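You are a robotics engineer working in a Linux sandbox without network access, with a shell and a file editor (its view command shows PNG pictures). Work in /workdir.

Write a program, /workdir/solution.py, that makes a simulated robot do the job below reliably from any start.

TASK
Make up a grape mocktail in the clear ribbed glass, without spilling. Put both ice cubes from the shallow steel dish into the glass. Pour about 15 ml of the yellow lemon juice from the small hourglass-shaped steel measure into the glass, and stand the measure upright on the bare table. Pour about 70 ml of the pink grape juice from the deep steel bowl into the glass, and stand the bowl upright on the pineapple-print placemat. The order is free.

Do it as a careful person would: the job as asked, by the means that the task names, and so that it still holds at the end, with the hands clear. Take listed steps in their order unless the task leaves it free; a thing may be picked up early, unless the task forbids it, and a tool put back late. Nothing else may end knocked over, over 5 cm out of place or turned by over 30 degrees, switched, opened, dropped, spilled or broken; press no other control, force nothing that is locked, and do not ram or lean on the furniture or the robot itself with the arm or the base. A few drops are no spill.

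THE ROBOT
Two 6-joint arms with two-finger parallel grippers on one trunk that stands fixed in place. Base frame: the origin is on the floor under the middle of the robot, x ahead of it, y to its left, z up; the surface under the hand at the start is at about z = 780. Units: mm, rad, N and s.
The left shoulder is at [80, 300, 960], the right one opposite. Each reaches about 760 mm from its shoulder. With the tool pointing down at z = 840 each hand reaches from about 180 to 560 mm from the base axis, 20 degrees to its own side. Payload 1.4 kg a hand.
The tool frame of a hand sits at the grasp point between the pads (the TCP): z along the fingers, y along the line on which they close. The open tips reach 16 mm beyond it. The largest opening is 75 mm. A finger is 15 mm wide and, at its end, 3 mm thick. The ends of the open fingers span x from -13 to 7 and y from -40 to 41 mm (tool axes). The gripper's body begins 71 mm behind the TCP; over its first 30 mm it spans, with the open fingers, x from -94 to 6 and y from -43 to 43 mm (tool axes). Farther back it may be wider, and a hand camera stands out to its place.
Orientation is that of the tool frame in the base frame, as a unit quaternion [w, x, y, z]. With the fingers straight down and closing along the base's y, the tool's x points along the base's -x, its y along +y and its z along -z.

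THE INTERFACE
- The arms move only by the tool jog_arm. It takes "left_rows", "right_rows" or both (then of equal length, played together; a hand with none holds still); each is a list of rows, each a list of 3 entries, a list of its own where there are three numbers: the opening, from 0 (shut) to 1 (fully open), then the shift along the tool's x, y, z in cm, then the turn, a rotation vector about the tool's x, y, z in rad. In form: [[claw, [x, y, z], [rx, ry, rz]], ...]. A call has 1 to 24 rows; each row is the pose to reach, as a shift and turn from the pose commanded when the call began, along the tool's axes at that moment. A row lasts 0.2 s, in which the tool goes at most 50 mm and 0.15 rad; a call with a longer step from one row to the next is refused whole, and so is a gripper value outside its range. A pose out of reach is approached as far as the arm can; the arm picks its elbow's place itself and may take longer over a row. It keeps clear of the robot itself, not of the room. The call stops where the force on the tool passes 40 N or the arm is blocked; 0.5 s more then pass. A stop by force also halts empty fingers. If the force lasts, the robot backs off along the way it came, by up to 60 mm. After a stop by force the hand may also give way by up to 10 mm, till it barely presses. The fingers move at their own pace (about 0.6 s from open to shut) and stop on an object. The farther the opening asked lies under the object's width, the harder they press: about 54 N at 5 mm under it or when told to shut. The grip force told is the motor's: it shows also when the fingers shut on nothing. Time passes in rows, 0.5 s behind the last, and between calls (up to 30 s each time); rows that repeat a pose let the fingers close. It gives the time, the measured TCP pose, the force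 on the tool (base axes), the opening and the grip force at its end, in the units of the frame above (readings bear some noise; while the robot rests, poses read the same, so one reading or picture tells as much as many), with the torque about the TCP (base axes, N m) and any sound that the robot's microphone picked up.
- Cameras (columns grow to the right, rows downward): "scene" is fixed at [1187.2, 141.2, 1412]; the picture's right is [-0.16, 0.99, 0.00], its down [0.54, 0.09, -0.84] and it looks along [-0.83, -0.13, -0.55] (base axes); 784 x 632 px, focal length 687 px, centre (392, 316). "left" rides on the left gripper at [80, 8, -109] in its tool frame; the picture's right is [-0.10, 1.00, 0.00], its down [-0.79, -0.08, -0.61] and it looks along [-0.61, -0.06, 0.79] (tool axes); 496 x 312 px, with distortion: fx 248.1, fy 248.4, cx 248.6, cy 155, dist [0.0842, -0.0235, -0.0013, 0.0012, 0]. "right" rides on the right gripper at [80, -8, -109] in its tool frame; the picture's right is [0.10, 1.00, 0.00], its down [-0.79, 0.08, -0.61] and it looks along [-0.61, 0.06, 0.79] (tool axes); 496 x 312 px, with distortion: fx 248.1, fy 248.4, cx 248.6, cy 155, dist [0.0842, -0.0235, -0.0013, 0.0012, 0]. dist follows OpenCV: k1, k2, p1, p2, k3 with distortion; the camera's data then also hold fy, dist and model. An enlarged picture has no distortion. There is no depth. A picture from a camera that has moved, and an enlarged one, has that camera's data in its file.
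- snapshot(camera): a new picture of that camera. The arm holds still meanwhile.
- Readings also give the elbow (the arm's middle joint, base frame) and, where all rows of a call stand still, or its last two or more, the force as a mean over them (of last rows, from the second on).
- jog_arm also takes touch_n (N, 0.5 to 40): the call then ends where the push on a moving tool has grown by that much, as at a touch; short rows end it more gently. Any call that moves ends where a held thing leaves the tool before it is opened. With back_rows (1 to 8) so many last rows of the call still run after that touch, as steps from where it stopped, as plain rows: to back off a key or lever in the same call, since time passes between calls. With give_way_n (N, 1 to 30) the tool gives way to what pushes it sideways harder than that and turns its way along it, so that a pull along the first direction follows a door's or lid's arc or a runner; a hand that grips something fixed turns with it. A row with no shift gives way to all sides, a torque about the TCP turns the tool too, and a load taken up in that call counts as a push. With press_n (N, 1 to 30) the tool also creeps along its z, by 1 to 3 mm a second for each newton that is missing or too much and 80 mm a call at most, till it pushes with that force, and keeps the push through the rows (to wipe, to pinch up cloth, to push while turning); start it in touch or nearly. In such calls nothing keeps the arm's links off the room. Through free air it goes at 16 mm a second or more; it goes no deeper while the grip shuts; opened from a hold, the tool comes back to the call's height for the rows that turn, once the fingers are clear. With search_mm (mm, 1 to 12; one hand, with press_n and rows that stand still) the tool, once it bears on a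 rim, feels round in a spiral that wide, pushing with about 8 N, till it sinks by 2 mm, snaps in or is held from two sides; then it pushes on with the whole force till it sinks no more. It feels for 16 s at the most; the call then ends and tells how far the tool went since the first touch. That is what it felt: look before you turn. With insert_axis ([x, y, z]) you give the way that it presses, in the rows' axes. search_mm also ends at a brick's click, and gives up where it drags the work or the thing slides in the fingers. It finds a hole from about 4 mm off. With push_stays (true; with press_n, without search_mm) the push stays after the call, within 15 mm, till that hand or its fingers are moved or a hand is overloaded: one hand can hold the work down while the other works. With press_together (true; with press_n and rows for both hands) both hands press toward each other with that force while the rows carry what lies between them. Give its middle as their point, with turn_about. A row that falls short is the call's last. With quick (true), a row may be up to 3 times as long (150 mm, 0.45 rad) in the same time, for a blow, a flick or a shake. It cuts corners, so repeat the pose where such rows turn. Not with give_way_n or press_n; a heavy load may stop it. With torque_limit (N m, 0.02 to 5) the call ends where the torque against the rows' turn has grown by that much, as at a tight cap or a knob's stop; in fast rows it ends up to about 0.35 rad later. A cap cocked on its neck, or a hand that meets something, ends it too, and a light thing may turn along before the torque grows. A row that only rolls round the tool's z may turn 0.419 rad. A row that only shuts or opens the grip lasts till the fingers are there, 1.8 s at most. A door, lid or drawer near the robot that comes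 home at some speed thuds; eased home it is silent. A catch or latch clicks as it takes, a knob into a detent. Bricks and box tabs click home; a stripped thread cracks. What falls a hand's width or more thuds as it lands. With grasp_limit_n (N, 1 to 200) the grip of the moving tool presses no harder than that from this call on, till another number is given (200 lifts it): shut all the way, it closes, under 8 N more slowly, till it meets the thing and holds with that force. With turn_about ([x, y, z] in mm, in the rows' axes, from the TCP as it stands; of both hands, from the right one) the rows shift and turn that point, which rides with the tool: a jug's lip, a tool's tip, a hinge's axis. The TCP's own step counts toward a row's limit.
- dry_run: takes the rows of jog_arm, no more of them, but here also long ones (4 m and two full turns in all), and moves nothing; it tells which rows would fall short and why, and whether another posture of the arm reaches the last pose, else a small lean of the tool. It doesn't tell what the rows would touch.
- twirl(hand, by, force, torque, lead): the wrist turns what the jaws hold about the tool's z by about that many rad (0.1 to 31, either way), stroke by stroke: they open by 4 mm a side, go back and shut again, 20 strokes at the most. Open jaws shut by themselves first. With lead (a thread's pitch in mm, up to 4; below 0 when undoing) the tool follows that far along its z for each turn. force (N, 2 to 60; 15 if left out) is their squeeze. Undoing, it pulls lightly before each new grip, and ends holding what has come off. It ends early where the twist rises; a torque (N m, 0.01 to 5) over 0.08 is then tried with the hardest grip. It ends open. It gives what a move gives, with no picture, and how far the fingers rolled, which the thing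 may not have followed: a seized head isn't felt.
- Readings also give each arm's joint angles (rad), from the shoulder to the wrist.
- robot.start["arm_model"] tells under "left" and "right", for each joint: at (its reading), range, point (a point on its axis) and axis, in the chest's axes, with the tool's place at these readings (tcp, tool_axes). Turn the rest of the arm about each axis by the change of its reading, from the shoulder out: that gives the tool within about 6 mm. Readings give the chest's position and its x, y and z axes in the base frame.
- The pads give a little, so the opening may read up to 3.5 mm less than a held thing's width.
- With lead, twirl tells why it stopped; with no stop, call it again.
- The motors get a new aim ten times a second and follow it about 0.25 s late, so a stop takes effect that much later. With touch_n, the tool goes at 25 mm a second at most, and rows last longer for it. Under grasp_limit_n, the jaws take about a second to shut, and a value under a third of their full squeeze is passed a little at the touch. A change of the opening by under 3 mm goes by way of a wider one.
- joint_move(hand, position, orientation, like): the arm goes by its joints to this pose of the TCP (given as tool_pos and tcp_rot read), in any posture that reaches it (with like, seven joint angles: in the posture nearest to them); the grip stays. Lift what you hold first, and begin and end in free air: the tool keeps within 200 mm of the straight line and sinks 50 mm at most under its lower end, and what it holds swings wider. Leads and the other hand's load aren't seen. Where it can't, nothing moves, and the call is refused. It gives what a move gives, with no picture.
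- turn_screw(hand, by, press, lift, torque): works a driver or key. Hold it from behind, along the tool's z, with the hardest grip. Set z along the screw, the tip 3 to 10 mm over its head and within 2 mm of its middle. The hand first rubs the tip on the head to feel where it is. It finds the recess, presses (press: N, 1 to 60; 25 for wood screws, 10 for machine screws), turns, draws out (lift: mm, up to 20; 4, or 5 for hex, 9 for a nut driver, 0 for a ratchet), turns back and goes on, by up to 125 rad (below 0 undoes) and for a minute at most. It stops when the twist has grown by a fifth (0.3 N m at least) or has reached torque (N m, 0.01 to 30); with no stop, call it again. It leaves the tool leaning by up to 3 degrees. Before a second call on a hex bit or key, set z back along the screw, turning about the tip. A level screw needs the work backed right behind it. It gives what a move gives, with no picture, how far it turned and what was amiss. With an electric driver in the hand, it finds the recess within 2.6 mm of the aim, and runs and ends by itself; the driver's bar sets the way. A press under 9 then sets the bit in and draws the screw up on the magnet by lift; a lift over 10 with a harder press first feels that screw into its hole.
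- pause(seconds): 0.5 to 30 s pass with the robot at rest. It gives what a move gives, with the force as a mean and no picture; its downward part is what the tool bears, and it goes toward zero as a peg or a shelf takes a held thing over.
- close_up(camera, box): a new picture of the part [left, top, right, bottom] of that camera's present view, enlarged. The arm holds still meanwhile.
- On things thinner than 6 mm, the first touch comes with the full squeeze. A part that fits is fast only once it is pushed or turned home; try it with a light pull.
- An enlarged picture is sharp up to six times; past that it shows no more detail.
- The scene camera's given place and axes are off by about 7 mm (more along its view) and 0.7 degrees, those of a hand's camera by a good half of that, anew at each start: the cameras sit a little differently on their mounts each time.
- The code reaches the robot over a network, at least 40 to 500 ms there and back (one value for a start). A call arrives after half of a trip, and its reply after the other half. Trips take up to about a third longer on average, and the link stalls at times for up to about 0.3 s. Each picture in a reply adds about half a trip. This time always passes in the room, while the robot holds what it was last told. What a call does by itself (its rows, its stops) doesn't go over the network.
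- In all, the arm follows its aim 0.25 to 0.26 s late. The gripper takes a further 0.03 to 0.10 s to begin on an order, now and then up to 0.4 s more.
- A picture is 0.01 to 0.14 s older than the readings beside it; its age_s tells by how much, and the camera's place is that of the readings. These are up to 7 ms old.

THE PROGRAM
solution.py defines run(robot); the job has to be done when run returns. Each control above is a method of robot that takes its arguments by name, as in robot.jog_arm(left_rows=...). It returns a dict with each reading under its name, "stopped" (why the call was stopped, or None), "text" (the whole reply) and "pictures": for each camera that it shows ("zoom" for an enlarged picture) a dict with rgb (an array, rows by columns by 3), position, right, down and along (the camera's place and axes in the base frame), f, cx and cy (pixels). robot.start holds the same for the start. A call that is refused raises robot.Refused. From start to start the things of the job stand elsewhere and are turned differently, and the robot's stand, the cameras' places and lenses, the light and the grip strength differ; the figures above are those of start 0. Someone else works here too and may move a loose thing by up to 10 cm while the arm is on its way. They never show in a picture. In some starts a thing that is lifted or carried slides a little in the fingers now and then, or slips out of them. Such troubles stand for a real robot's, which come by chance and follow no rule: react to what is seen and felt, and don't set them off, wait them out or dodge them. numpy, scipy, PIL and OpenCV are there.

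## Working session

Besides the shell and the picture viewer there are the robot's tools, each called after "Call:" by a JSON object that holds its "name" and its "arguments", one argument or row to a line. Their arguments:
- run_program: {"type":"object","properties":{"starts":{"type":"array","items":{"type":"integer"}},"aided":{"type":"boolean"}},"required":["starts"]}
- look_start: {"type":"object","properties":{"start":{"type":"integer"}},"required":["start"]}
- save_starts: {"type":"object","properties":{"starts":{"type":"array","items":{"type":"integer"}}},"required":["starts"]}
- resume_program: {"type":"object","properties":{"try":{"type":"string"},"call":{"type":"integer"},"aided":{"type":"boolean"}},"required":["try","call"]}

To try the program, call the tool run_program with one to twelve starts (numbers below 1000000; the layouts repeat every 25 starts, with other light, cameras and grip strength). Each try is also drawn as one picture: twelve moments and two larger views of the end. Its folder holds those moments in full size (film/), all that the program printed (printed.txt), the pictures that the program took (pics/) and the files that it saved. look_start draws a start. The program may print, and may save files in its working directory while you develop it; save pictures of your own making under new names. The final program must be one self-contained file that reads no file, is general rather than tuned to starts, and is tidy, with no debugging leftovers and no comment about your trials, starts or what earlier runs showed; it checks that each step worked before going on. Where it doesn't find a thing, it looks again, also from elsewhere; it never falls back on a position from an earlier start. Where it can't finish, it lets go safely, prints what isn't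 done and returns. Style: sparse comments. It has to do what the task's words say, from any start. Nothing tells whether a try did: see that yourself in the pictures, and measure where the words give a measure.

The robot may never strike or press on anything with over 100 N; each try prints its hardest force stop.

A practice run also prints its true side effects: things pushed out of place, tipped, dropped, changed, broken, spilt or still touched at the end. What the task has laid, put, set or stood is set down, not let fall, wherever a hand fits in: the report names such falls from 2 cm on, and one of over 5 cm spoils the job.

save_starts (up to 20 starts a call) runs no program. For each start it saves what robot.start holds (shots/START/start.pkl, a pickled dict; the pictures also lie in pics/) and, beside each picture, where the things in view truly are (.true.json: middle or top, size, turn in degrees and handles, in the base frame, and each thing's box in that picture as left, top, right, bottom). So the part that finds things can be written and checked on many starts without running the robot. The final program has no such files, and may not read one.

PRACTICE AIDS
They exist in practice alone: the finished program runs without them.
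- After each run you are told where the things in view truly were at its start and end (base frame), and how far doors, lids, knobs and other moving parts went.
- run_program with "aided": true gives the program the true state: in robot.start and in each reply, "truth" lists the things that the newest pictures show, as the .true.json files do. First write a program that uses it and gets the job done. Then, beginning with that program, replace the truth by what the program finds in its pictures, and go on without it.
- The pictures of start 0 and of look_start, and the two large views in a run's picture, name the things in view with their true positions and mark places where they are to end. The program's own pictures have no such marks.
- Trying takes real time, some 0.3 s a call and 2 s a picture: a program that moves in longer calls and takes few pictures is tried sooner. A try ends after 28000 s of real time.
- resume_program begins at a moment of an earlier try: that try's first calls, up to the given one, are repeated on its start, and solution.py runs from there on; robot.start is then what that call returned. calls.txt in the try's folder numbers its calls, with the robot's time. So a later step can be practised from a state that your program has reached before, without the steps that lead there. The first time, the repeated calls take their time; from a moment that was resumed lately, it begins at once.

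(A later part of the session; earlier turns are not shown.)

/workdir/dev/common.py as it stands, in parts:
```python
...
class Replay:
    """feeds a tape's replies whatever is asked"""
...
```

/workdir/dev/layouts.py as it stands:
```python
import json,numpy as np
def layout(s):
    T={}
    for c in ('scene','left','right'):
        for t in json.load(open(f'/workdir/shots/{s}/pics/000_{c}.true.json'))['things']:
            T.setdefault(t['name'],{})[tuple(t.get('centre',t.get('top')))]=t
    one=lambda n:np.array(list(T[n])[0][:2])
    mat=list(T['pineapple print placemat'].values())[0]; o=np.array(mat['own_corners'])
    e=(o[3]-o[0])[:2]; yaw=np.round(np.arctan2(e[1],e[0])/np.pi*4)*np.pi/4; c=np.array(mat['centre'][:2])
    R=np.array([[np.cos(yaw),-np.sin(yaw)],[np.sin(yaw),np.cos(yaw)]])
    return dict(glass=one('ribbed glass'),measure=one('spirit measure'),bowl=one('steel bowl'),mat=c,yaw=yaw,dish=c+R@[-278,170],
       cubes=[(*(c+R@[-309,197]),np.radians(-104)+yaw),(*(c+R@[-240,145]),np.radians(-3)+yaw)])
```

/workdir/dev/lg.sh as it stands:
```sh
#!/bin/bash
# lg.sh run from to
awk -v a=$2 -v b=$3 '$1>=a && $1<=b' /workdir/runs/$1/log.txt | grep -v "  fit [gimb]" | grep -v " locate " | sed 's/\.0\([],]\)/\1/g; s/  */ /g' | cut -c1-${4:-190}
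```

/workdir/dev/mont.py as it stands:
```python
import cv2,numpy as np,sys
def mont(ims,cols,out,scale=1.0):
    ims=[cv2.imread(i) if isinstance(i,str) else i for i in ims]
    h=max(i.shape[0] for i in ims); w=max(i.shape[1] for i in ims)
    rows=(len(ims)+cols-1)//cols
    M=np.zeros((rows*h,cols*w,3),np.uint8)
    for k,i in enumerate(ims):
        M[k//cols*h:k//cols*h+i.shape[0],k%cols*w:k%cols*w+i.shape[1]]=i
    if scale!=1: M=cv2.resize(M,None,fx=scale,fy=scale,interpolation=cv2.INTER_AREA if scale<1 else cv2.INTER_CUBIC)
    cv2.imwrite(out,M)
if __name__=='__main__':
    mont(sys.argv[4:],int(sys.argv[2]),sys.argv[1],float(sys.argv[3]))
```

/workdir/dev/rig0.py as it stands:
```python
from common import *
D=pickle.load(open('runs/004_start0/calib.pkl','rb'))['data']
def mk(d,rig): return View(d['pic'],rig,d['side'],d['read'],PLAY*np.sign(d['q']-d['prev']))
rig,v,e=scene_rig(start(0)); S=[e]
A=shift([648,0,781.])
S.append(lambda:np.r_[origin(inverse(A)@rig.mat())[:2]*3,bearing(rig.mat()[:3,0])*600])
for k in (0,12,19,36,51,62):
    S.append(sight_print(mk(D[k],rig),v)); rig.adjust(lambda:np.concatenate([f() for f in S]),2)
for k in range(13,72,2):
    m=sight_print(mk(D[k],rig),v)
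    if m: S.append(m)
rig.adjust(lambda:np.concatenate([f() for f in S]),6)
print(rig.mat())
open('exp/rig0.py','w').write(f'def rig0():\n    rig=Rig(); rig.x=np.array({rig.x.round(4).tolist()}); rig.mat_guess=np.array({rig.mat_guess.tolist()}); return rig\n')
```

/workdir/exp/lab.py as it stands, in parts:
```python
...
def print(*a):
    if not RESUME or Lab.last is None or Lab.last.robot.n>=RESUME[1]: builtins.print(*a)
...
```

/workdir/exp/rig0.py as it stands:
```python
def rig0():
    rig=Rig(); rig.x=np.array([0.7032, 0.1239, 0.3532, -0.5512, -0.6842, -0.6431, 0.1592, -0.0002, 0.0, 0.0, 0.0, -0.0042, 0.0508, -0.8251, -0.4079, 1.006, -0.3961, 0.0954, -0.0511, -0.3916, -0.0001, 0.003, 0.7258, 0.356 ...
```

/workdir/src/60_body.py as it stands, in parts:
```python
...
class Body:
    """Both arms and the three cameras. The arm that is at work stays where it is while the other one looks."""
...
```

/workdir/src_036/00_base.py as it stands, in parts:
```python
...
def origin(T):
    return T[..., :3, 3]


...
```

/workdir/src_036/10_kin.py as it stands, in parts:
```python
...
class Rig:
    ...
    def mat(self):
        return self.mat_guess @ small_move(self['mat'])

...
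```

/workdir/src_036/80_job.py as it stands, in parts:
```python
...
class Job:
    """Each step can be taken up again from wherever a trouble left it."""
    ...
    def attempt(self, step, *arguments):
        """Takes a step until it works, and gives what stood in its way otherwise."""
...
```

```bash
cd /workdir && cat exp/tape.py | head -60; sed -n 56,70p dev/common.py; head -8 runs/034_start143/calls.txt;  diff <(cat src_036/*.py) <(head -1878 runs/034_start143/solution.py) | head -30
```

```text
# ---- development only: record and replay ----
import pickle as _pk, os as _os
def _pack(r):
    r=dict(r); r['pictures']={k:dict(p,rgb=cv2.imencode('.png',np.asarray(p['rgb'],np.uint8))[1]) for k,p in (r.get('pictures') or {}).items()}; return r
def _unpack(r):
    r=dict(r); r['pictures']={k:dict(p,rgb=cv2.imdecode(p['rgb'],1)) for k,p in r['pictures'].items()}; return r
def read_tape(path):
    out=[]
    with open(path,'rb') as f:
        while True:
            try: out.append(_pk.load(f))
            except EOFError: return out
class Tape:
    def __init__(s,robot,replay=None,upto=0,record=True):
        s._r=robot; s.Refused=robot.Refused; s._old=read_tape(f'/workdir/runs/{replay}/tape.pkl')[:upto+1] if replay else []
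        s._f=open('tape.pkl','wb') if record else None; s.n=0
        s.start=_unpack(s._old[0][2]) if replay else robot.start; s._put('start',{},s.start); s.truth=s.start.get('truth'); s.clock=0
    def _put(s,name,kw,r):
        if s._f: _pk.dump((name,kw,_pack(r) if isinstance(r,dict) else r),s._f); s._f.flush()
    def __getattr__(s,name):
        def call(**kw):
            s.n+=1
            if s.n<len(s._old):
                n0,k0,r=s._old[s.n]
                flat=lambda k:np.array([x for key in sorted(k) if key.endswith('_rows') for row in k[key] for x in (row[0],*row[1],*row[2])])
                if n0!=name or flat(k0).shape!=flat(kw).shape or not np.allclose(flat(k0),flat(kw),atol=2e-3): raise RuntimeError(f'replay differs at call {s.n}: {n0} vs {name}')
                r=_unpack(r) if isinstance(r,dict) else r
            else:
                try: r=getattr(s._r,name)(**kw)
                except s._r.Refused as e: r=str(e)
            s._put(name,kw,r)
            if isinstance(r,str): raise s.Refused(r)
            s.truth=r.get('truth') or s.truth; s.clock=r.get('clock',s.clock)
            return r
        return call
_run=run
def run(robot):
    _run(Tape(robot,*RESUME))
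    class Refused(Exception): pass
    def __init__(s,run):
        s.T=tape(run); s.n=0; s.start=s.un(s.T[0][2]); s.truth=s.start.get('truth'); s.clock=0
    def un(s,r): return dict(r,pictures={k:dict(p,rgb=cv2.imdecode(p['rgb'],1)) for k,p in r['pictures'].items()})
    def __getattr__(s,name):
        def call(**kw):
            s.n+=1
            if s.n>=len(s.T): raise EOFError
            assert s.T[s.n][0]==name,(s.n,s.T[s.n][0],name)
            if isinstance(s.T[s.n][2],str): raise s.Refused(s.T[s.n][2])
            r=s.un(s.T[s.n][2]); s.truth=r.get('truth') or s.truth; s.clock=r.get('clock',s.clock); return r
        return call
def aims_of(T):
    P={s:chain(s,q_of(T,0,s))[0] for s in SIDES}; out=[]
    for name,kw,r in T:
1 1.9 s jog_arm
2 2.9 s jog_arm
3 4.3 s jog_arm
4 4.3 s snapshot
5 6.9 s jog_arm
6 9.1 s jog_arm
7 9.1 s snapshot
8 9.6 s close_up
```

```bash
cd /workdir/dev && python - <<'E'
from common import *
class Stop(BaseException): pass
R=Replay('034_start143'); job=Job(R)
def stop(*a,**k): raise Stop
Body.calibrate_arm=stop
try: job.attempt(job.body.calibrate)
except Stop: print(origin(job.rig.mat()),layout(143%25)['mat'])
E
```

```text
[753.67   2.24 781.  ] [748.   0.]
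```

Call:
{"name": "run_program", "arguments": {
  "starts": [141,166,303,306,307,317,321,323,366,416,325,413],
  "aided": true
}}

```text
start 141: the program ran to its end; ended at 630 s after 443 calls; force stops 0; side effects: none; picture: runs/039_start141/film.png
truly, at the start (base frame, mm): ice cube middle [379.0, -101.0, 792.0], turned -149.0 degrees; ribbed glass middle [206.0, -234.0, 838.0], turned -88.0 degrees; ice cube middle [391.0, -186.0, 792.0], turned -48.0 degrees; spirit measure middle [16.0, -500.0, 824.0], turned 58.0 degrees; dark wooden table top [474.0, -474.0, 780.0], turned -135.0 degrees; steel bowl middle [595.0, -421.0, 812.0], turned 52.0 degrees; pineapple print placemat middle [458.0, -458.0, 781.0], its own corners [[515.0, -147.0, 781.0], [147.0, -515.0, 781.0], [402.0, -769.0, 781.0], [769.0, -402.0, 781.0]], 100% lying open; ice dish middle [382.0, -141.0, 798.0], turned -135.0 degrees; black grape middle [611.0, -130.0, 791.0], turned -128.0 degrees; black grape middle [631.0, -156.0, 791.0], turned -6.0 degrees; black grape middle [654.0, -185.0, 791.0], turned 170.0 degrees; black grape middle [622.0, -106.0, 790.0], turned 141.0 degrees; black grape middle [664.0, -165.0, 790.0], turned -107.0 degrees; black grape middle [655.0, -133.0, 791.0], turned 74.0 degrees; left table drawer middle [507.0, -68.0, 679.0], slid to 0.0 (shut 0.0, open 320.0); grape dish middle [661.0, -131.0, 798.0], turned -135.0 degrees
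truly, at the end (base frame, mm): ribbed glass middle [206.0, -234.0, 838.0], turned -88.0 degrees; spirit measure middle [33.0, -543.0, 824.0], turned -107.0 degrees; dark wooden table top [474.0, -474.0, 780.0], turned -135.0 degrees; steel bowl middle [595.0, -424.0, 812.0], turned -8.0 degrees; pineapple print placemat middle [458.0, -458.0, 781.0], its own corners [[515.0, -147.0, 781.0], [147.0, -515.0, 781.0], [402.0, -769.0, 781.0], [769.0, -402.0, 781.0]], 100% lying open; ice dish middle [382.0, -141.0, 798.0], turned -135.0 degrees; black grape middle [611.0, -130.0, 791.0], turned -128.0 degrees; black grape middle [631.0, -156.0, 791.0], turned -6.0 degrees; black grape middle [622.0, -106.0, 790.0], turned 141.0 degrees; black grape middle [654.0, -185.0, 791.0], turned 170.0 degrees; black grape middle [655.0, -133.0, 791.0], turned 74.0 degrees; black grape middle [664.0, -165.0, 790.0], turned -107.0 degrees; black grape middle [637.0, -85.0, 791.0], turned 22.0 degrees; grape dish middle [661.0, -131.0, 798.0], turned -135.0 degrees; black grape middle [680.0, -141.0, 791.0], turned -89.0 degrees; black grape middle [690.0, -169.0, 790.0], turned 5.0 degrees
truly, parts that move: left table drawer slides from 0 (shut) to 320 (open) mm: 0 at the start, 0 to 0 on the way, 0 at the end; right table drawer slides from 0 (shut) to 320 (open) mm: 0 at the start, 0 to 0 on the way, 0 at the end; blender speed dial turns from 0 (shut) to 120 (open) degrees: 0 at the start, 0 to 0 on the way, 0 at the end; blender paddle turns from 0 (shut) to 180 (open) degrees: -0 at the start, -0 to -0 on the way, -0 at the end; kitchen scale tare button slides from 0 (shut) to 2 (open) mm: -0 at the start, -0 to -0 on the way, -0 at the end
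93 !! take_cube an ice cube has been moved
254 !! pour the juice in the bowl is not seen at the level that should remain
272 !! pour the juice in the bowl is not seen at the level that should remain
292 !! pour the juice in the bowl is not seen at the level that should remain
309 !! search the glass is not to be seen standing anywhere
365 !! pour the juice in the bowl is not seen at the level that should remain
383 !! pour the juice in the bowl is not seen at the level that should remain
403 !! pour the juice in the bowl is not seen at the level that should remain
421 !! search the glass is not to be seen standing anywhere
Not done: pouring the grape juice and standing the bowl on the placemat (the glass is not to be seen standing anywhere).

start 166: the program ran to its end; ended at 431 s after 260 calls; force stops 0; side effects: none; picture: runs/039_start166/film.png
truly, at the start (base frame, mm): ice cube middle [379.0, -101.0, 792.0], turned -149.0 degrees; ribbed glass middle [206.0, -234.0, 838.0], turned -89.0 degrees; ice cube middle [391.0, -186.0, 792.0], turned -48.0 degrees; spirit measure middle [16.0, -500.0, 824.0], turned 58.0 degrees; dark wooden table top [474.0, -474.0, 780.0], turned -135.0 degrees; steel bowl middle [595.0, -421.0, 812.0], turned 52.0 degrees; pineapple print placemat middle [458.0, -458.0, 781.0], its own corners [[515.0, -147.0, 781.0], [147.0, -515.0, 781.0], [402.0, -769.0, 781.0], [769.0, -402.0, 781.0]], 100% lying open; ice dish middle [382.0, -141.0, 798.0], turned -135.0 degrees; black grape middle [611.0, -130.0, 791.0], turned -128.0 degrees; black grape middle [622.0, -106.0, 790.0], turned 141.0 degrees; black grape middle [655.0, -133.0, 791.0], turned 74.0 degrees; grape dish middle [661.0, -131.0,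 798.0], turned -135.0 degrees; left table drawer middle [507.0, -68.0, 679.0], slid to 0.0 (shut 0.0, open 320.0); black grape middle [637.0, -85.0, 791.0], turned 22.0 degrees; black grape middle [672.0, -113.0, 790.0], turned -64.0 degrees; black grape middle [661.0, -86.0, 790.0], turned 99.0 degrees
truly, at the end (base frame, mm): ice cube middle [211.0, -239.0, 822.0], turned -127.0 degrees; ribbed glass middle [206.0, -234.0, 838.0], turned -89.0 degrees; ice cube middle [204.0, -226.0, 838.0], turned 18.0 degrees; spirit measure middle [32.0, -542.0, 824.0], turned 39.0 degrees; dark wooden table top [474.0, -474.0, 780.0], turned -135.0 degrees; steel bowl middle [597.0, -422.0, 812.0], turned 24.0 degrees; pineapple print placemat middle [458.0, -458.0, 781.0], its own corners [[515.0, -147.0, 781.0], [147.0, -515.0, 781.0], [402.0, -769.0, 781.0], [769.0, -402.0, 781.0]], 100% lying open; ice dish middle [382.0, -141.0, 798.0], turned -135.0 degrees; black grape middle [611.0, -130.0, 791.0], turned -128.0 degrees; black grape middle [631.0, -156.0, 791.0], turned -6.0 degrees; black grape middle [654.0, -185.0, 791.0], turned 170.0 degrees; black grape middle [622.0, -106.0, 790.0], turned 141.0 degrees; black grape middle [664.0, -165.0, 790.0], turned -107.0 degrees; black grape middle [655.0, -133.0, 791.0], turned 74.0 degrees; grape dish middle [661.0, -131.0, 798.0], turned -135.0 degrees; black grape middle [637.0, -85.0, 791.0], turned 22.0 degrees
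truly, parts that move: left table drawer slides from 0 (shut) to 320 (open) mm: 0 at the start, 0 to 0 on the way, 0 at the end; right table drawer slides from 0 (shut) to 320 (open) mm: 0 at the start, 0 to 0 on the way, 0 at the end; blender speed dial turns from 0 (shut) to 120 (open) degrees: 0 at the start, 0 to 0 on the way, 0 at the end; kitchen scale tare button slides from 0 (shut) to 2 (open) mm: -0 at the start, -0 to -0 on the way, -0 at the end; blender paddle turns from 0 (shut) to 180 (open) degrees: -0 at the start, -0 to -0 on the way, -0 at the end; blender drive turns from 0 (shut) to 180 (open) degrees: 0 at the start, 0 to 0 on the way, 0 at the end

start 303: the program ran to its end; ended at 567 s after 297 calls; force stops 0; side effects: none; picture: runs/039_start303/film.png
truly, at the start (base frame, mm): ice cube middle [339.0, 97.0, 792.0], turned -104.0 degrees; ribbed glass middle [398.0, -130.0, 838.0], turned -140.0 degrees; ice cube middle [408.0, 45.0, 792.0], turned -3.0 degrees; spirit measure middle [305.0, -247.0, 824.0], turned -161.0 degrees; dark wooden table top [670.0, -100.0, 780.0], turned -90.0 degrees; steel bowl middle [741.0, -158.0, 812.0], turned 151.0 degrees; pineapple print placemat middle [648.0, -100.0, 781.0], its own corners [[468.0, 160.0, 781.0], [468.0, -360.0, 781.0], [828.0, -360.0, 781.0], [828.0, 160.0, 781.0]], 100% lying open; black grape middle [510.0, 291.0, 791.0], turned 67.0 degrees; black grape middle [515.0, 264.0, 790.0], turned -174.0 degrees; black grape middle [528.0, 307.0, 790.0], turned 144.0 degrees; black grape middle [524.0, 240.0, 791.0], turned -83.0 degrees; black grape middle [550.0, 322.0, 790.0], turned 12.0 degrees; black grape middle [555.0, 295.0, 790.0], turned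 -19.0 degrees; black grape middle [557.0, 269.0, 791.0], turned 119.0 degrees; grape dish middle [560.0, 275.0, 798.0], turned -90.0 degrees; black grape middle [556.0, 236.0, 791.0], turned 39.0 degrees
truly, at the end (base frame, mm): ribbed glass middle [398.0, -130.0, 838.0], turned -140.0 degrees; spirit measure middle [306.0, -248.0, 824.0], turned -164.0 degrees; dark wooden table top [670.0, -100.0, 780.0], turned -90.0 degrees; steel bowl middle [727.0, -157.0, 812.0], turned 150.0 degrees; pineapple print placemat middle [648.0, -100.0, 781.0], its own corners [[468.0, 160.0, 781.0], [468.0, -360.0, 781.0], [828.0, -360.0, 781.0], [828.0, 160.0, 781.0]], 100% lying open; kitchen scale tare button middle [494.0, 465.0, 799.0], slid to -0.0 (shut 0.0, open 2.0); sugar spoon middle [558.0, 388.0, 784.0], turned 2.0 degrees; lemon half middle [525.0, -645.0, 813.0], turned -90.0 degrees; kitchen scale middle [580.0, 520.0, 789.0], turned -90.0 degrees; black grape middle [510.0, 291.0, 791.0], turned 67.0 degrees; black grape middle [528.0, 307.0, 790.0], turned 144.0 degrees; black grape middle [550.0, 322.0, 790.0], turned 12.0 degrees; black grape middle [515.0, 264.0, 790.0], turned -174.0 degrees; black grape middle [555.0, 295.0, 790.0], turned -19.0 degrees; black grape middle [582.0, 317.0, 791.0], turned -5.0 degrees; grape dish middle [560.0, 275.0, 798.0], turned -90.0 degrees
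truly, parts that move: kitchen scale tare button slides from 0 (shut) to 2 (open) mm: -0 at the start, -0 to -0 on the way, -0 at the end; blender speed dial turns from 0 (shut) to 120 (open) degrees: 0 at the start, 0 to 0 on the way, 0 at the end

start 306: the program ran to its end; ended at 454 s after 249 calls; force stops 0; side effects: none; picture: runs/039_start306/film.png
truly, at the start (base frame, mm): ice cube middle [339.0, 397.0, 792.0], turned -104.0 degrees; ribbed glass middle [315.0, 188.0, 838.0], turned -45.0 degrees; ice cube middle [408.0, 345.0, 792.0], turned -3.0 degrees; spirit measure middle [239.0, -37.0, 824.0], turned 71.0 degrees; dark wooden table top [670.0, 200.0, 780.0], turned -90.0 degrees; steel bowl middle [684.0, 158.0, 812.0], turned 129.0 degrees; pineapple print placemat middle [648.0, 200.0, 781.0], its own corners [[468.0, 460.0, 781.0], [468.0, -60.0, 781.0], [828.0, -60.0, 781.0], [828.0, 460.0, 781.0]], 100% lying open; ice dish middle [370.0, 370.0, 798.0], turned -90.0 degrees; lemon half middle [525.0, -345.0, 813.0], turned -90.0 degrees; lemon half middle [560.0, -415.0, 811.0], turned 10.0 degrees; lemon half middle [615.0, -350.0, 814.0], turned -40.0 degrees; wooden board middle [580.0, -430.0, 788.0], turned -90.0 degrees; mint sprig middle [514.0, -506.0, 799.0], turned -105.0 degrees; black grape middle [524.0, 540.0, 791.0], turned -83.0 degrees; mint sprig middle [580.0, -511.0, 799.0], turned -80.0 degrees; black grape middle [556.0, 536.0, 791.0], turned 39.0 degrees
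truly, at the end (base frame, mm): ice cube middle [319.0, 183.0, 819.0], turned -142.0 degrees; ribbed glass middle [315.0, 188.0, 838.0], turned -45.0 degrees; ice cube middle [308.0, 193.0, 837.0], turned -47.0 degrees; spirit measure middle [298.0, -22.0, 824.0], turned 80.0 degrees; dark wooden table top [670.0, 200.0, 780.0], turned -90.0 degrees; steel bowl middle [688.0, 155.0, 812.0], turned 121.0 degrees; pineapple print placemat middle [648.0, 200.0, 781.0], its own corners [[468.0, 460.0, 781.0], [468.0, -60.0, 781.0], [828.0, -60.0, 781.0], [828.0, 460.0, 781.0]], 100% lying open; mint sprig middle [514.0, -506.0, 799.0], turned -105.0 degrees; lemon half middle [525.0, -345.0, 813.0], turned -90.0 degrees; lemon half middle [560.0, -415.0, 811.0], turned 10.0 degrees; mint sprig middle [580.0, -511.0, 799.0], turned -80.0 degrees; wooden board middle [580.0, -430.0, 788.0], turned -90.0 degrees; ice dish middle [370.0, 370.0, 798.0], turned -90.0 degrees; lemon half middle [615.0, -350.0, 814.0], turned -40.0 degrees; mint sprig middle [645.0, -491.0, 799.0], turned -55.0 degrees; black grape middle [510.0, 591.0, 791.0], turned 67.0 degrees

start 307: the program ran to its end; ended at 402 s after 288 calls; force stops 0; side effects: none; picture: runs/039_start307/film.png
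truly, at the start (base frame, mm): ice cube middle [389.0, 147.0, 792.0], turned -104.0 degrees; ribbed glass middle [409.0, -108.0, 838.0], turned -79.0 degrees; ice cube middle [458.0, 95.0, 792.0], turned -3.0 degrees; spirit measure middle [485.0, -209.0, 824.0], turned 116.0 degrees; dark wooden table top [720.0, -50.0, 780.0], turned -90.0 degrees; steel bowl middle [654.0, -70.0, 812.0], turned 156.0 degrees; pineapple print placemat middle [698.0, -50.0, 781.0], its own corners [[518.0, 210.0, 781.0], [518.0, -310.0, 781.0], [878.0, -310.0, 781.0], [878.0, 210.0, 781.0]], 100% lying open; black grape middle [560.0, 341.0, 791.0], turned 67.0 degrees; black grape middle [565.0, 314.0, 790.0], turned -174.0 degrees; black grape middle [574.0, 290.0, 791.0], turned -83.0 degrees; ice dish middle [420.0, 120.0, 798.0], turned -90.0 degrees; black grape middle [578.0, 357.0, 790.0], turned 144.0 degrees; black grape middle [606.0, 286.0, 791.0], turned 39.0 degrees; black grape middle [607.0, 319.0, 791.0], turned 119.0 degrees; black grape middle [605.0, 345.0, 790.0], turned -19.0 degrees; grape dish middle [610.0, 325.0, 798.0], turned -90.0 degrees
truly, at the end (base frame, mm): ribbed glass middle [409.0, -108.0, 838.0], turned -79.0 degrees; spirit measure middle [455.0, -208.0, 824.0], turned 107.0 degrees; dark wooden table top [720.0, -50.0, 780.0], turned -90.0 degrees; steel bowl middle [656.0, -69.0, 812.0], turned 150.0 degrees; pineapple print placemat middle [698.0, -50.0, 781.0], its own corners [[518.0, 210.0, 781.0], [518.0, -310.0, 781.0], [878.0, -310.0, 781.0], [878.0, 210.0, 781.0]], 100% lying open; lemon half middle [575.0, -595.0, 813.0], turned -90.0 degrees; black grape middle [560.0, 341.0, 791.0], turned 67.0 degrees; black grape middle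 [565.0, 314.0, 790.0], turned -174.0 degrees; black grape middle [574.0, 290.0, 791.0], turned -83.0 degrees; grape dish middle [610.0, 325.0, 798.0], turned -90.0 degrees; lemon half middle [610.0, -665.0, 811.0], turned 10.0 degrees; black grape middle [606.0, 286.0, 791.0], turned 39.0 degrees; lemon half middle [665.0, -600.0, 814.0], turned -40.0 degrees; mint sprig middle [564.0, -756.0, 799.0], turned -105.0 degrees; wooden board middle [630.0, -680.0, 788.0], turned -90.0 degrees; ice dish middle [420.0, 120.0, 798.0], turned -90.0 degrees
truly, parts that move: kitchen scale tare button slides from 0 (shut) to 2 (open) mm: -0 at the start, -0 to -0 on the way, -0 at the end; blender speed dial turns from 0 (shut) to 120 (open) degrees: 0 at the start, 0 to 0 on the way, 0 at the end

start 317: the program ran to its end; ended at 455 s after 280 calls; force stops 0; side effects: none; picture: runs/039_start317/film.png
truly, at the start (base frame, mm): ice cube middle [339.0, 97.0, 792.0], turned -104.0 degrees; ribbed glass middle [404.0, -105.0, 838.0], turned 12.0 degrees; ice cube middle [408.0, 45.0, 792.0], turned -3.0 degrees; spirit measure middle [307.0, -169.0, 824.0], turned -159.0 degrees; dark wooden table top [670.0, -100.0, 780.0], turned -90.0 degrees; steel bowl middle [719.0, -81.0, 812.0], turned 89.0 degrees; pineapple print placemat middle [648.0, -100.0, 781.0], its own corners [[468.0, 160.0, 781.0], [468.0, -360.0, 781.0], [828.0, -360.0, 781.0], [828.0, 160.0, 781.0]], 100% lying open; black grape middle [510.0, 291.0, 791.0], turned 67.0 degrees; black grape middle [515.0, 264.0, 790.0], turned -174.0 degrees; black grape middle [528.0, 307.0, 790.0], turned 144.0 degrees; black grape middle [524.0, 240.0, 791.0], turned -83.0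 degrees; black grape middle [550.0, 322.0, 790.0], turned 12.0 degrees; black grape middle [555.0, 295.0, 790.0], turned -19.0 degrees; black grape middle [557.0, 269.0, 791.0], turned 119.0 degrees; grape dish middle [560.0, 275.0, 798.0], turned -90.0 degrees; black grape middle [556.0, 236.0, 791.0], turned 39.0 degrees
truly, at the end (base frame, mm): ribbed glass middle [404.0, -105.0, 838.0], turned 12.0 degrees; ice cube middle [396.0, -103.0, 837.0], turned 10.0 degrees; spirit measure middle [307.0, -169.0, 824.0], turned -141.0 degrees; dark wooden table top [670.0, -100.0, 780.0], turned -90.0 degrees; steel bowl middle [718.0, -82.0, 812.0], turned 83.0 degrees; pineapple print placemat middle [648.0, -100.0, 781.0], its own corners [[468.0, 160.0, 781.0], [468.0, -360.0, 781.0], [828.0, -360.0, 781.0], [828.0, 160.0, 781.0]], 100% lying open; kitchen scale tare button middle [494.0, 465.0, 799.0], slid to -0.0 (shut 0.0, open 2.0); sugar spoon middle [558.0, 388.0, 784.0], turned 2.0 degrees; lemon half middle [525.0, -645.0, 813.0], turned -90.0 degrees; kitchen scale middle [580.0, 520.0, 789.0], turned -90.0 degrees; black grape middle [510.0, 291.0, 791.0], turned 67.0 degrees; black grape middle [528.0, 307.0, 790.0], turned 144.0 degrees; black grape middle [550.0, 322.0, 790.0], turned 12.0 degrees; black grape middle [515.0, 264.0, 790.0], turned -174.0 degrees; black grape middle [555.0, 295.0, 790.0], turned -19.0 degrees; black grape middle [582.0, 317.0, 791.0], turned -5.0 degrees
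truly, parts that move: kitchen scale tare button slides from 0 (shut) to 2 (open) mm: -0 at the start, -0 to -0 on the way, -0 at the end; left table drawer slides from 0 (shut) to 320 (open) mm: 0 at the start, 0 to 0 on the way, 0 at the end; blender speed dial turns from 0 (shut) to 120 (open) degrees: 0 at the start, 0 to 0 on the way, 0 at the end

start 321: the program ran to its end; ended at 522 s after 273 calls; force stops 0; side effects: none; picture: runs/039_start321/film.png
truly, at the start (base frame, mm): ice cube middle [389.0, 47.0, 792.0], turned -104.0 degrees; ribbed glass middle [336.0, -155.0, 838.0], turned 84.0 degrees; ice cube middle [458.0, -5.0, 792.0], turned -3.0 degrees; spirit measure middle [442.0, -242.0, 824.0], turned 33.0 degrees; dark wooden table top [720.0, -150.0, 780.0], turned -90.0 degrees; steel bowl middle [674.0, -209.0, 812.0], turned -52.0 degrees; pineapple print placemat middle [698.0, -150.0, 781.0], its own corners [[518.0, 110.0, 781.0], [518.0, -410.0, 781.0], [878.0, -410.0, 781.0], [878.0, 110.0, 781.0]], 100% lying open; black grape middle [560.0, 241.0, 791.0], turned 67.0 degrees; black grape middle [578.0, 257.0, 790.0], turned 144.0 degrees; black grape middle [565.0, 214.0, 790.0], turned -174.0 degrees; sugar spoon middle [608.0, 338.0, 784.0], turned 2.0 degrees; black grape middle [600.0, 272.0, 790.0], turned 12.0 degrees; black grape middle [605.0, 245.0, 790.0], turned -19.0 degrees; grape dish middle [610.0, 225.0, 798.0], turned -90.0 degrees; black grape middle [607.0, 219.0, 791.0], turned 119.0 degrees; black grape middle [632.0, 267.0, 791.0], turned -5.0 degrees
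truly, at the end (base frame, mm): ribbed glass middle [336.0, -155.0, 838.0], turned 84.0 degrees; ice cube middle [328.0, -151.0, 835.0], turned 147.0 degrees; spirit measure middle [442.0, -242.0, 824.0], turned 40.0 degrees; dark wooden table top [720.0, -150.0, 780.0], turned -90.0 degrees; steel bowl middle [674.0, -208.0, 812.0], turned -42.0 degrees; pineapple print placemat middle [698.0, -150.0, 781.0], its own corners [[518.0, 110.0, 781.0], [518.0, -410.0, 781.0], [878.0, -410.0, 781.0], [878.0, 110.0, 781.0]], 100% lying open; kitchen scale middle [630.0, 470.0, 789.0], turned -90.0 degrees; lemon half middle [575.0, -695.0, 813.0], turned -90.0 degrees; sugar spoon middle [608.0, 338.0, 784.0], turned 2.0 degrees; black grape middle [560.0, 241.0, 791.0], turned 67.0 degrees; black grape middle [578.0, 257.0, 790.0], turned 144.0 degrees; black grape middle [600.0, 272.0, 790.0], turned 12.0 degrees; black grape middle [565.0, 214.0, 790.0], turned -174.0 degrees; black grape middle [605.0, 245.0, 790.0], turned -19.0 degrees; black grape middle [632.0, 267.0, 791.0], turned -5.0 degrees; lemon half middle [610.0, -765.0, 811.0], turned 10.0 degrees
truly, parts that move: kitchen scale tare button slides from 0 (shut) to 2 (open) mm: -0 at the start, -0 to -0 on the way, -0 at the end; blender speed dial turns from 0 (shut) to 120 (open) degrees: 0 at the start, 0 to 0 on the way, 0 at the end

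start 323: the program ran to its end; ended at 483 s after 267 calls; force stops 0; side effects: none; picture: runs/039_start323/film.png
truly, at the start (base frame, mm): ice cube middle [439.0, 297.0, 792.0], turned -104.0 degrees; ribbed glass middle [414.0, 59.0, 838.0], turned 170.0 degrees; ice cube middle [508.0, 245.0, 792.0], turned -3.0 degrees; spirit measure middle [490.0, -173.0, 824.0], turned 54.0 degrees; dark wooden table top [770.0, 100.0, 780.0], turned -90.0 degrees; steel bowl middle [647.0, 47.0, 812.0], turned 46.0 degrees; pineapple print placemat middle [748.0, 100.0, 781.0], its own corners [[568.0, 360.0, 781.0], [568.0, -160.0, 781.0], [928.0, -160.0, 781.0], [928.0, 360.0, 781.0]], 100% lying open; right table drawer middle [507.0, -210.0, 679.0], slid to 0.0 (shut 0.0, open 320.0); lemon half middle [625.0, -445.0, 813.0], turned -90.0 degrees; kitchen scale tare button middle [594.0, 665.0, 799.0], slid to -0.0 (shut 0.0, open 2.0); left table drawer middle [507.0, 410.0, 679.0], slid to 0.0 (shut 0.0, open 320.0); black grape middle [610.0, 491.0, 791.0], turned 67.0 degrees; lemon half middle [660.0, -515.0, 811.0], turned 10.0 degrees; black grape middle [615.0, 464.0, 790.0], turned -174.0 degrees; lemon half middle [715.0, -450.0, 814.0], turned -40.0 degrees; black grape middle [628.0, 507.0, 790.0], turned 144.0 degrees
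truly, at the end (base frame, mm): ribbed glass middle [414.0, 59.0, 838.0], turned 170.0 degrees; spirit measure middle [490.0, -190.0, 824.0], turned 49.0 degrees; dark wooden table top [770.0, 100.0, 780.0], turned -90.0 degrees; steel bowl middle [664.0, 44.0, 812.0], turned 37.0 degrees; pineapple print placemat middle [748.0, 100.0, 781.0], its own corners [[568.0, 360.0, 781.0], [568.0, -160.0, 781.0], [928.0, -160.0, 781.0], [928.0, 360.0, 781.0]], 100% lying open; lemon half middle [625.0, -445.0, 813.0], turned -90.0 degrees; mint sprig middle [614.0, -606.0, 799.0], turned -105.0 degrees; lemon half middle [660.0, -515.0, 811.0], turned 10.0 degrees; wooden board middle [680.0, -530.0, 788.0], turned -90.0 degrees; mint sprig middle [680.0, -611.0, 799.0], turned -80.0 degrees; lemon half middle [715.0, -450.0, 814.0], turned -40.0 degrees
truly, parts that move: right table drawer slides from 0 (shut) to 320 (open) mm: 0 at the start, 0 to 0 on the way, 0 at the end; kitchen scale tare button slides from 0 (shut) to 2 (open) mm: -0 at the start, -0 to -0 on the way, -0 at the end; left table drawer slides from 0 (shut) to 320 (open) mm: 0 at the start, 0 to 0 on the way, 0 at the end; blender speed dial turns from 0 (shut) to 120 (open) degrees: 0 at the start, 0 to 0 on the way, 0 at the end

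start 366: the program ran to its end; ended at 403 s after 248 calls; force stops 0; side effects: none; picture: runs/039_start366/film.png
truly, at the start (base frame, mm): ice cube middle [379.0, -101.0, 792.0], turned -149.0 degrees; ribbed glass middle [206.0, -234.0, 838.0], turned -90.0 degrees; ice cube middle [391.0, -186.0, 792.0], turned -48.0 degrees; spirit measure middle [16.0, -500.0, 824.0], turned 58.0 degrees; dark wooden table top [474.0, -474.0, 780.0], turned -135.0 degrees; steel bowl middle [595.0, -421.0, 812.0], turned 52.0 degrees; pineapple print placemat middle [458.0, -458.0, 781.0], its own corners [[515.0, -147.0, 781.0], [147.0, -515.0, 781.0], [402.0, -769.0, 781.0], [769.0, -402.0, 781.0]], 100% lying open; ice dish middle [382.0, -141.0, 798.0], turned -135.0 degrees; grape dish middle [661.0, -131.0, 798.0], turned -135.0 degrees; left table drawer middle [507.0, -68.0, 679.0], slid to 0.0 (shut 0.0, open 320.0); black grape middle [690.0, -169.0, 790.0], turned 5.0 degrees; black grape middle [706.0, -116.0, 791.0], turned -50.0 degrees; sugar pot middle [767.0, -244.0, 803.0], turned -135.0 degrees; cocktail shaker middle [732.0, -555.0, 851.0], turned -135.0 degrees; shaker top middle [732.0, -555.0, 958.0], turned -135.0 degrees; sugar spoon middle [739.0, -50.0, 784.0], turned -43.0 degrees
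truly, at the end (base frame, mm): ice cube middle [203.0, -228.0, 817.0], turned -60.0 degrees; ribbed glass middle [206.0, -234.0, 838.0], turned -90.0 degrees; ice cube middle [206.0, -243.0, 835.0], turned 93.0 degrees; spirit measure middle [32.0, -544.0, 824.0], turned -108.0 degrees; dark wooden table top [474.0, -474.0, 780.0], turned -135.0 degrees; steel bowl middle [597.0, -420.0, 812.0], turned 53.0 degrees; pineapple print placemat middle [458.0, -458.0, 781.0], its own corners [[515.0, -147.0, 781.0], [147.0, -515.0, 781.0], [402.0, -769.0, 781.0], [769.0, -402.0, 781.0]], 100% lying open; lemon half middle [-14.0, -757.0, 813.0], turned -135.0 degrees; lemon half middle [46.0, -824.0, 814.0], turned -85.0 degrees; wooden muddler middle [300.0, -834.0, 796.0], turned -131.0 degrees; lemon half middle [-39.0, -831.0, 811.0], turned -35.0 degrees; bar spoon middle [499.0, -725.0, 784.0], turned -135.0 degrees; wooden board middle [-35.0, -856.0, 788.0], turned -135.0 degrees; lemon reamer middle [152.0, -958.0, 817.0], turned -135.0 degrees
truly, parts that move: left table drawer slides from 0 (shut) to 320 (open) mm: 0 at the start, 0 to 0 on the way, 0 at the end; blender speed dial turns from 0 (shut) to 120 (open) degrees: 0 at the start, 0 to 0 on the way, 0 at the end; blender paddle turns from 0 (shut) to 180 (open) degrees: -0 at the start, -0 to -0 on the way, -0 at the end

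start 416: the program ran to its end; ended at 424 s after 252 calls; force stops 0; side effects: none; picture: runs/039_start416/film.png
truly, at the start (base frame, mm): ice cube middle [379.0, -101.0, 792.0], turned -149.0 degrees; ribbed glass middle [206.0, -234.0, 838.0], turned -89.0 degrees; ice cube middle [391.0, -186.0, 792.0], turned -48.0 degrees; spirit measure middle [16.0, -500.0, 824.0], turned 58.0 degrees; dark wooden table top [474.0, -474.0, 780.0], turned -135.0 degrees; steel bowl middle [595.0, -421.0, 812.0], turned 52.0 degrees; pineapple print placemat middle [458.0, -458.0, 781.0], its own corners [[515.0, -147.0, 781.0], [147.0, -515.0, 781.0], [402.0, -769.0, 781.0], [769.0, -402.0, 781.0]], 100% lying open; ice dish middle [382.0, -141.0, 798.0], turned -135.0 degrees; black grape middle [611.0, -130.0, 791.0], turned -128.0 degrees; black grape middle [631.0, -156.0, 791.0], turned -6.0 degrees; black grape middle [654.0, -185.0, 791.0], turned 170.0 degrees; black grape middle [622.0, -106.0, 790.0], turned 141.0 degrees; black grape middle [664.0, -165.0, 790.0], turned -107.0 degrees; black grape middle [655.0, -133.0, 791.0], turned 74.0 degrees; grape dish middle [661.0, -131.0, 798.0], turned -135.0 degrees; left table drawer middle [507.0, -68.0, 679.0], slid to 0.0 (shut 0.0, open 320.0)
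truly, at the end (base frame, mm): ice cube middle [200.0, -237.0, 821.0], turned -156.0 degrees; ribbed glass middle [206.0, -234.0, 838.0], turned -89.0 degrees; ice cube middle [212.0, -228.0, 837.0], turned -138.0 degrees; spirit measure middle [31.0, -545.0, 824.0], turned -103.0 degrees; dark wooden table top [474.0, -474.0, 780.0], turned -135.0 degrees; steel bowl middle [597.0, -420.0, 812.0], turned 44.0 degrees; pineapple print placemat middle [458.0, -458.0, 781.0], its own corners [[515.0, -147.0, 781.0], [147.0, -515.0, 781.0], [402.0, -769.0, 781.0], [769.0, -402.0, 781.0]], 100% lying open; lemon half middle [-14.0, -757.0, 813.0], turned -135.0 degrees; lemon half middle [46.0, -824.0, 814.0], turned -85.0 degrees; wooden muddler middle [300.0, -834.0, 796.0], turned -131.0 degrees; lemon half middle [-39.0, -831.0, 811.0], turned -35.0 degrees; wooden board middle [-35.0, -856.0, 788.0], turned -135.0 degrees; bar spoon middle [499.0, -725.0, 784.0], turned -135.0 degrees; lemon reamer middle [152.0, -958.0, 817.0], turned -135.0 degrees
truly, parts that move: left table drawer slides from 0 (shut) to 320 (open) mm: 0 at the start, 0 to 0 on the way, 0 at the end; kitchen scale tare button slides from 0 (shut) to 2 (open) mm: -0 at the start, -0 to -0 on the way, -0 at the end; blender speed dial turns from 0 (shut) to 120 (open) degrees: 0 at the start, 0 to 0 on the way, 0 at the end; blender paddle turns from 0 (shut) to 180 (open) degrees: -0 at the start, -0 to -0 on the way, -0 at the end

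start 325: the program ran to its end; ended at 414 s after 272 calls; force stops 0; side effects: none; picture: runs/039_start325/film.png
truly, at the start (base frame, mm): ice cube middle [339.0, 197.0, 792.0], turned -104.0 degrees; ribbed glass middle [426.0, -60.0, 838.0], turned -100.0 degrees; ice cube middle [408.0, 145.0, 792.0], turned -3.0 degrees; spirit measure middle [368.0, -212.0, 824.0], turned -96.0 degrees; dark wooden table top [670.0, 0.0, 780.0], turned -90.0 degrees; steel bowl middle [728.0, -50.0, 812.0], turned 82.0 degrees; pineapple print placemat middle [648.0, 0.0, 781.0], its own corners [[468.0, 260.0, 781.0], [468.0, -260.0, 781.0], [828.0, -260.0, 781.0], [828.0, 260.0, 781.0]], 100% lying open; black grape middle [524.0, 340.0, 791.0], turned -83.0 degrees; black grape middle [515.0, 364.0, 790.0], turned -174.0 degrees; ice dish middle [370.0, 170.0, 798.0], turned -90.0 degrees; black grape middle [510.0, 391.0, 791.0], turned 67.0 degrees; black grape middle [556.0, 336.0, 791.0], turned 39.0 degrees; black grape middle [528.0, 407.0, 790.0], turned 144.0 degrees; black grape middle [557.0, 369.0, 791.0], turned 119.0 degrees; grape dish middle [560.0, 375.0, 798.0], turned -90.0 degrees; black grape middle [555.0, 395.0, 790.0], turned -19.0 degrees
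truly, at the end (base frame, mm): ribbed glass middle [426.0, -60.0, 838.0], turned -100.0 degrees; spirit measure middle [367.0, -209.0, 824.0], turned -103.0 degrees; dark wooden table top [670.0, 0.0, 780.0], turned -90.0 degrees; steel bowl middle [715.0, -51.0, 812.0], turned 74.0 degrees; pineapple print placemat middle [648.0, 0.0, 781.0], its own corners [[468.0, 260.0, 781.0], [468.0, -260.0, 781.0], [828.0, -260.0, 781.0], [828.0, 260.0, 781.0]], 100% lying open; lemon half middle [525.0, -545.0, 813.0], turned -90.0 degrees; black grape middle [510.0, 391.0, 791.0], turned 67.0 degrees; black grape middle [528.0, 407.0, 790.0], turned 144.0 degrees; black grape middle [515.0, 364.0, 790.0], turned -174.0 degrees; black grape middle [550.0, 422.0, 790.0], turned 12.0 degrees; black grape middle [555.0, 395.0, 790.0], turned -19.0 degrees; black grape middle [524.0, 340.0, 791.0], turned -83.0 degrees; lemon half middle [560.0, -615.0, 811.0], turned 10.0 degrees; grape dish middle [560.0, 375.0, 798.0], turned -90.0 degrees; black grape middle [557.0, 369.0, 791.0], turned 119.0 degrees; black grape middle [556.0, 336.0, 791.0], turned 39.0 degrees
truly, parts that move: kitchen scale tare button slides from 0 (shut) to 2 (open) mm: -0 at the start, -0 to -0 on the way, -0 at the end

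start 413: the program ran to its end; ended at 475 s after 285 calls; force stops 0; side effects: none; picture: runs/039_start413/film.png
truly, at the start (base frame, mm): ice cube middle [661.0, 253.0, 792.0], turned -149.0 degrees; ribbed glass middle [514.0, 117.0, 838.0], turned 79.0 degrees; ice cube middle [674.0, 168.0, 792.0], turned -48.0 degrees; spirit measure middle [443.0, -35.0, 824.0], turned 109.0 degrees; dark wooden table top [757.0, -120.0, 780.0], turned -135.0 degrees; steel bowl middle [631.0, -123.0, 812.0], turned 56.0 degrees; pineapple print placemat middle [741.0, -105.0, 781.0], its own corners [[798.0, 206.0, 781.0], [430.0, -161.0, 781.0], [684.0, -416.0, 781.0], [1052.0, -48.0, 781.0]], 100% lying open; lemon half middle [329.0, -470.0, 814.0], turned -85.0 degrees; right table drawer middle [351.0, -153.0, 679.0], slid to 0.0 (shut 0.0, open 320.0); wooden board middle [247.0, -502.0, 788.0], turned -135.0 degrees; wooden muddler middle [583.0, -481.0, 796.0], turned -131.0 degrees; ice dish middle [665.0, 212.0, 798.0], turned -135.0 degrees; bar spoon middle [781.0, -371.0, 784.0], turned -135.0 degrees; left table drawer middle [790.0, 285.0, 679.0], slid to 0.0 (shut 0.0, open 320.0)
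truly, at the end (base frame, mm): ribbed glass middle [514.0, 117.0, 838.0], turned 79.0 degrees; ice cube middle [520.0, 120.0, 818.0], turned -155.0 degrees; spirit measure middle [442.0, -35.0, 824.0], turned 110.0 degrees; dark wooden table top [757.0, -120.0, 780.0], turned -135.0 degrees; steel bowl middle [630.0, -122.0, 812.0], turned 62.0 degrees; pineapple print placemat middle [741.0, -105.0, 781.0], its own corners [[798.0, 206.0, 781.0], [430.0, -161.0, 781.0], [684.0, -416.0, 781.0], [1052.0, -48.0, 781.0]], 100% lying open; lid middle [311.0, -693.0, 990.0], turned -135.0 degrees; wooden board middle [247.0, -502.0, 788.0], turned -135.0 degrees; soda water bottle middle [311.0, -693.0, 886.0], turned -135.0 degrees; lemon reamer middle [435.0, -605.0, 817.0], turned -135.0 degrees; lid middle [403.0, -799.0, 1008.0], turned -135.0 degrees; wooden muddler middle [583.0, -481.0, 796.0], turned -131.0 degrees; lemonade bottle middle [403.0, -799.0, 896.0], turned -135.0 degrees
truly, parts that move: right table drawer slides from 0 (shut) to 320 (open) mm: 0 at the start, 0 to 0 on the way, 0 at the end; left table drawer slides from 0 (shut) to 320 (open) mm: 0 at the start, 0 to 0 on the way, 0 at the end
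```

```bash
cd /workdir; dev/lg.sh 039_start141 225 312 | cut -c1-200
```

```text
 225 339 above 0 16 right [ 0. 0.4 1.7 0.3 0.1 -0.7]
 233 347 grip 0 -> 6.2 miss [ 0.5 -1.9 -0.8]
 234 349 == pour bowl
 237 358 hidden glass
 238 358 above 0 16 right [1.1 0.3 1.7 1.4 0.8 1. ]
 239 358 fit_held [('right', 239)] 2.8 False
 239 358 HELD [ 257.4 -153.8 954.8] tilt 2.7 true [([258, -153, 955], 3)] change [ 0.8 -0.4 3.1] [ 2.2 1.5 -0.6] opening 6.2 dz -2
 242 364 fit_held [('right', 242)] 30.3 False
 242 364 HELD [ 249.6 -162.2 927.1] tilt 30.4 true [([251, -160, 927], 31)] change [-0.1 -0.1 -0.2] [ 0.1 0.1 -0.1] opening 6.2 dz -1
 251 375 fit_held [('right', 251)] 56.5 False
 251 375 HELD [ 246.6 -170.3 949.2] tilt 56.8 true [([247, -167, 950], 57)] change [-0.6 -0.1 -0.6] [ 0.1 0.1 -0.1] opening 5.9 dz -1
 254 380 fit_held [('right', 254)] 0.4 False
 254 380 HELD [ 255.3 -152.5 890.8] tilt 0.4 true [([256, -151, 890], 1)] change [ 1.3 -0.5 0.6] [-0.2 -0.3 0.4] opening 5.9 dz -2
 254 380 !! pour Trouble the juice in the bowl is not seen at the level that should remain ['pour']
 255 382 grip 0 -> 5.9 miss [-0.2 -0.4 0.6]
 256 384 == add_juice bowl
 256 384 == pour bowl
 257 385 hidden glass
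 258 385 above 0 16 right [1.1 0.2 1.8 1.3 0.8 1. ]
 259 385 fit_held [('right', 259)] 0.9 False
 259 385 HELD [ 255.5 -153.7 952. ] tilt 0.5 true [([255, -152, 952], 1)] change [-0.7 -0.1 -0.4] [-0. 0. -0.] opening 5.9 dz -1
 262 391 fit_held [('right', 262)] 30.5 False
 262 391 HELD [ 252. -161.1 927.8] tilt 30.6 true [([251, -159, 927], 30)] change [ 0.1 -0.9 0.2] [-0.1 -0.1 0.4] opening 5.9 dz -1
 269 400 fit_held [('right', 269)] 56.3 False
 269 400 HELD [ 245.1 -171.4 947.5] tilt 56.4 true [([244, -169, 947], 56)] change [-0.5 -0. -0.5] [ 0.1 -0. -0.1] opening 5.9 dz -1
 272 405 fit_held [('right', 272)] 0.7 False
 272 405 HELD [ 256.2 -154.7 891.2] tilt 0.7 true [([255, -152, 891], 1)] change [-0.8 0. 0.4] [-0. 0.2 -0. ] opening 5.9 dz -1
 272 405 !! pour Trouble the juice in the bowl is not seen at the level that should remain ['pour']
 273 407 grip 0 -> 5.9 miss [ 1. -0.7 1. ]
 274 408 == add_juice bowl
 274 408 == pour bowl
 275 410 hidden glass
 276 410 above 0 16 right [1.1 0.2 1.8 1.3 0.8 1. ]
 277 410 fit_held [('right', 277)] 0.2 False
 277 410 HELD [ 256.4 -154.3 954.6] tilt 0.2 true [([255, -152, 954], 0)] change [0.3 0. 0.6] [-0.2 -0.1 0.1] opening 5.9 dz -2
 280 416 fit_held [('right', 280)] 30.2 False
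 280 416 HELD [ 251.3 -161.9 927.6] tilt 30.5 true [([250, -159, 927], 30)] change [ 0.4 0. -0.8] [-0.1 0.3 -0. ] opening 5.9 dz -1
 289 427 fit_held [('right', 289)] 57.0 False
 289 427 HELD [ 245.2 -170.3 948.2] tilt 57.0 true [([244, -168, 947], 57)] change [ 0.9 -0.3 0.1] [ 0.1 -0.2 0.2] opening 5.9 dz -1
 292 432 fit_held [('right', 292)] 0.4 False
 292 432 HELD [ 255.1 -154.9 890.6] tilt 0.3 true [([254, -153, 890], 1)] change [-0.2 0. 0.2] [ 0.2 -0.1 -0.1] opening 5.9 dz -1
 292 432 !! pour Trouble the juice in the bowl is not seen at the level that should remain ['pour']
 293 433 grip 0 -> 5.9 miss [ 0. -1.6 0.8]
 294 435 == add_juice bowl
 294 435 == pour bowl
 295 438 hidden glass
 295 438 hidden ice dish
 295 438 above 0 13 right [1.7 0.1 2. 1.5 0.7 1.4]
 296 438 fit_held [('right', 296)] 0.5 False
 296 438 HELD [ 137.1 -171.1 940. ] tilt 0.5 true [([137, -170, 940], 1)] change [-0.4 0.2 0. ] [-0.1 0. -0.1] opening 5.9 dz -1
 300 444 fit_held [('scene', 299), ('right', 300)] 30.0 False
 300 444 HELD [ 146.5 -177.7 924.9] tilt 30.0 true [([145, -176, 926], 30)] change [-1.3 -1. -0.4] [-0. 0.1 0.3] opening 5.9 dz -1
 300 444 hidden glass
 300 444 search glass
 302 444 hidden glass
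 309 444 !! search Trouble the glass is not to be seen standing anywhere ['search']
 312 452 grip 0 -> 5.9 miss [ 0. -0.9 0.8]
```

```bash
cd /workdir/dev && OMP_NUM_THREADS=1 timeout 550 python amounts.py $(ls ../runs | grep ^039_) 2>&1 | cut -c1-200
```

```text
039_start141 | measure 7.8->27.2 = 17.1 ml | bowl 46.8->nan = nan ml
039_start166 | measure 7.9->26.8 = 16.6 ml | bowl 46.8->59.0 = 79.3 ml
039_start303 | measure 8.2->26.8 = 16.2 ml | bowl 47.0->58.1 = 72.5 ml
039_start306 | measure 8.5->27.6 = 16.4 ml | bowl 47.0->59.2 = 78.9 ml
039_start307 | measure 8.2->24.8 = 14.8 ml | bowl 46.5->58.2 = 76.7 ml
039_start317 | measure 8.4->27.0 = 16.2 ml | bowl 48.0->58.8 = 69.3 ml
039_start321 | measure 8.8->24.8 = 14.3 ml | bowl 47.0->58.2 = 73.2 ml
039_start323 | measure 8.5->27.2 = 16.2 ml | bowl 47.5->57.4 = 64.4 ml
039_start325 | measure 8.8->25.0 = 14.4 ml | bowl 46.8->57.8 = 71.9 ml
039_start366 | measure 8.1->24.9 = 15.1 ml | bowl 46.8->57.9 = 72.7 ml
039_start413 | measure 8.5->25.2 = 14.9 ml | bowl 46.2->57.5 = 73.9 ml
039_start416 | measure 8.1->26.6 = 16.2 ml | bowl 46.5->59.0 = 81.0 ml
```

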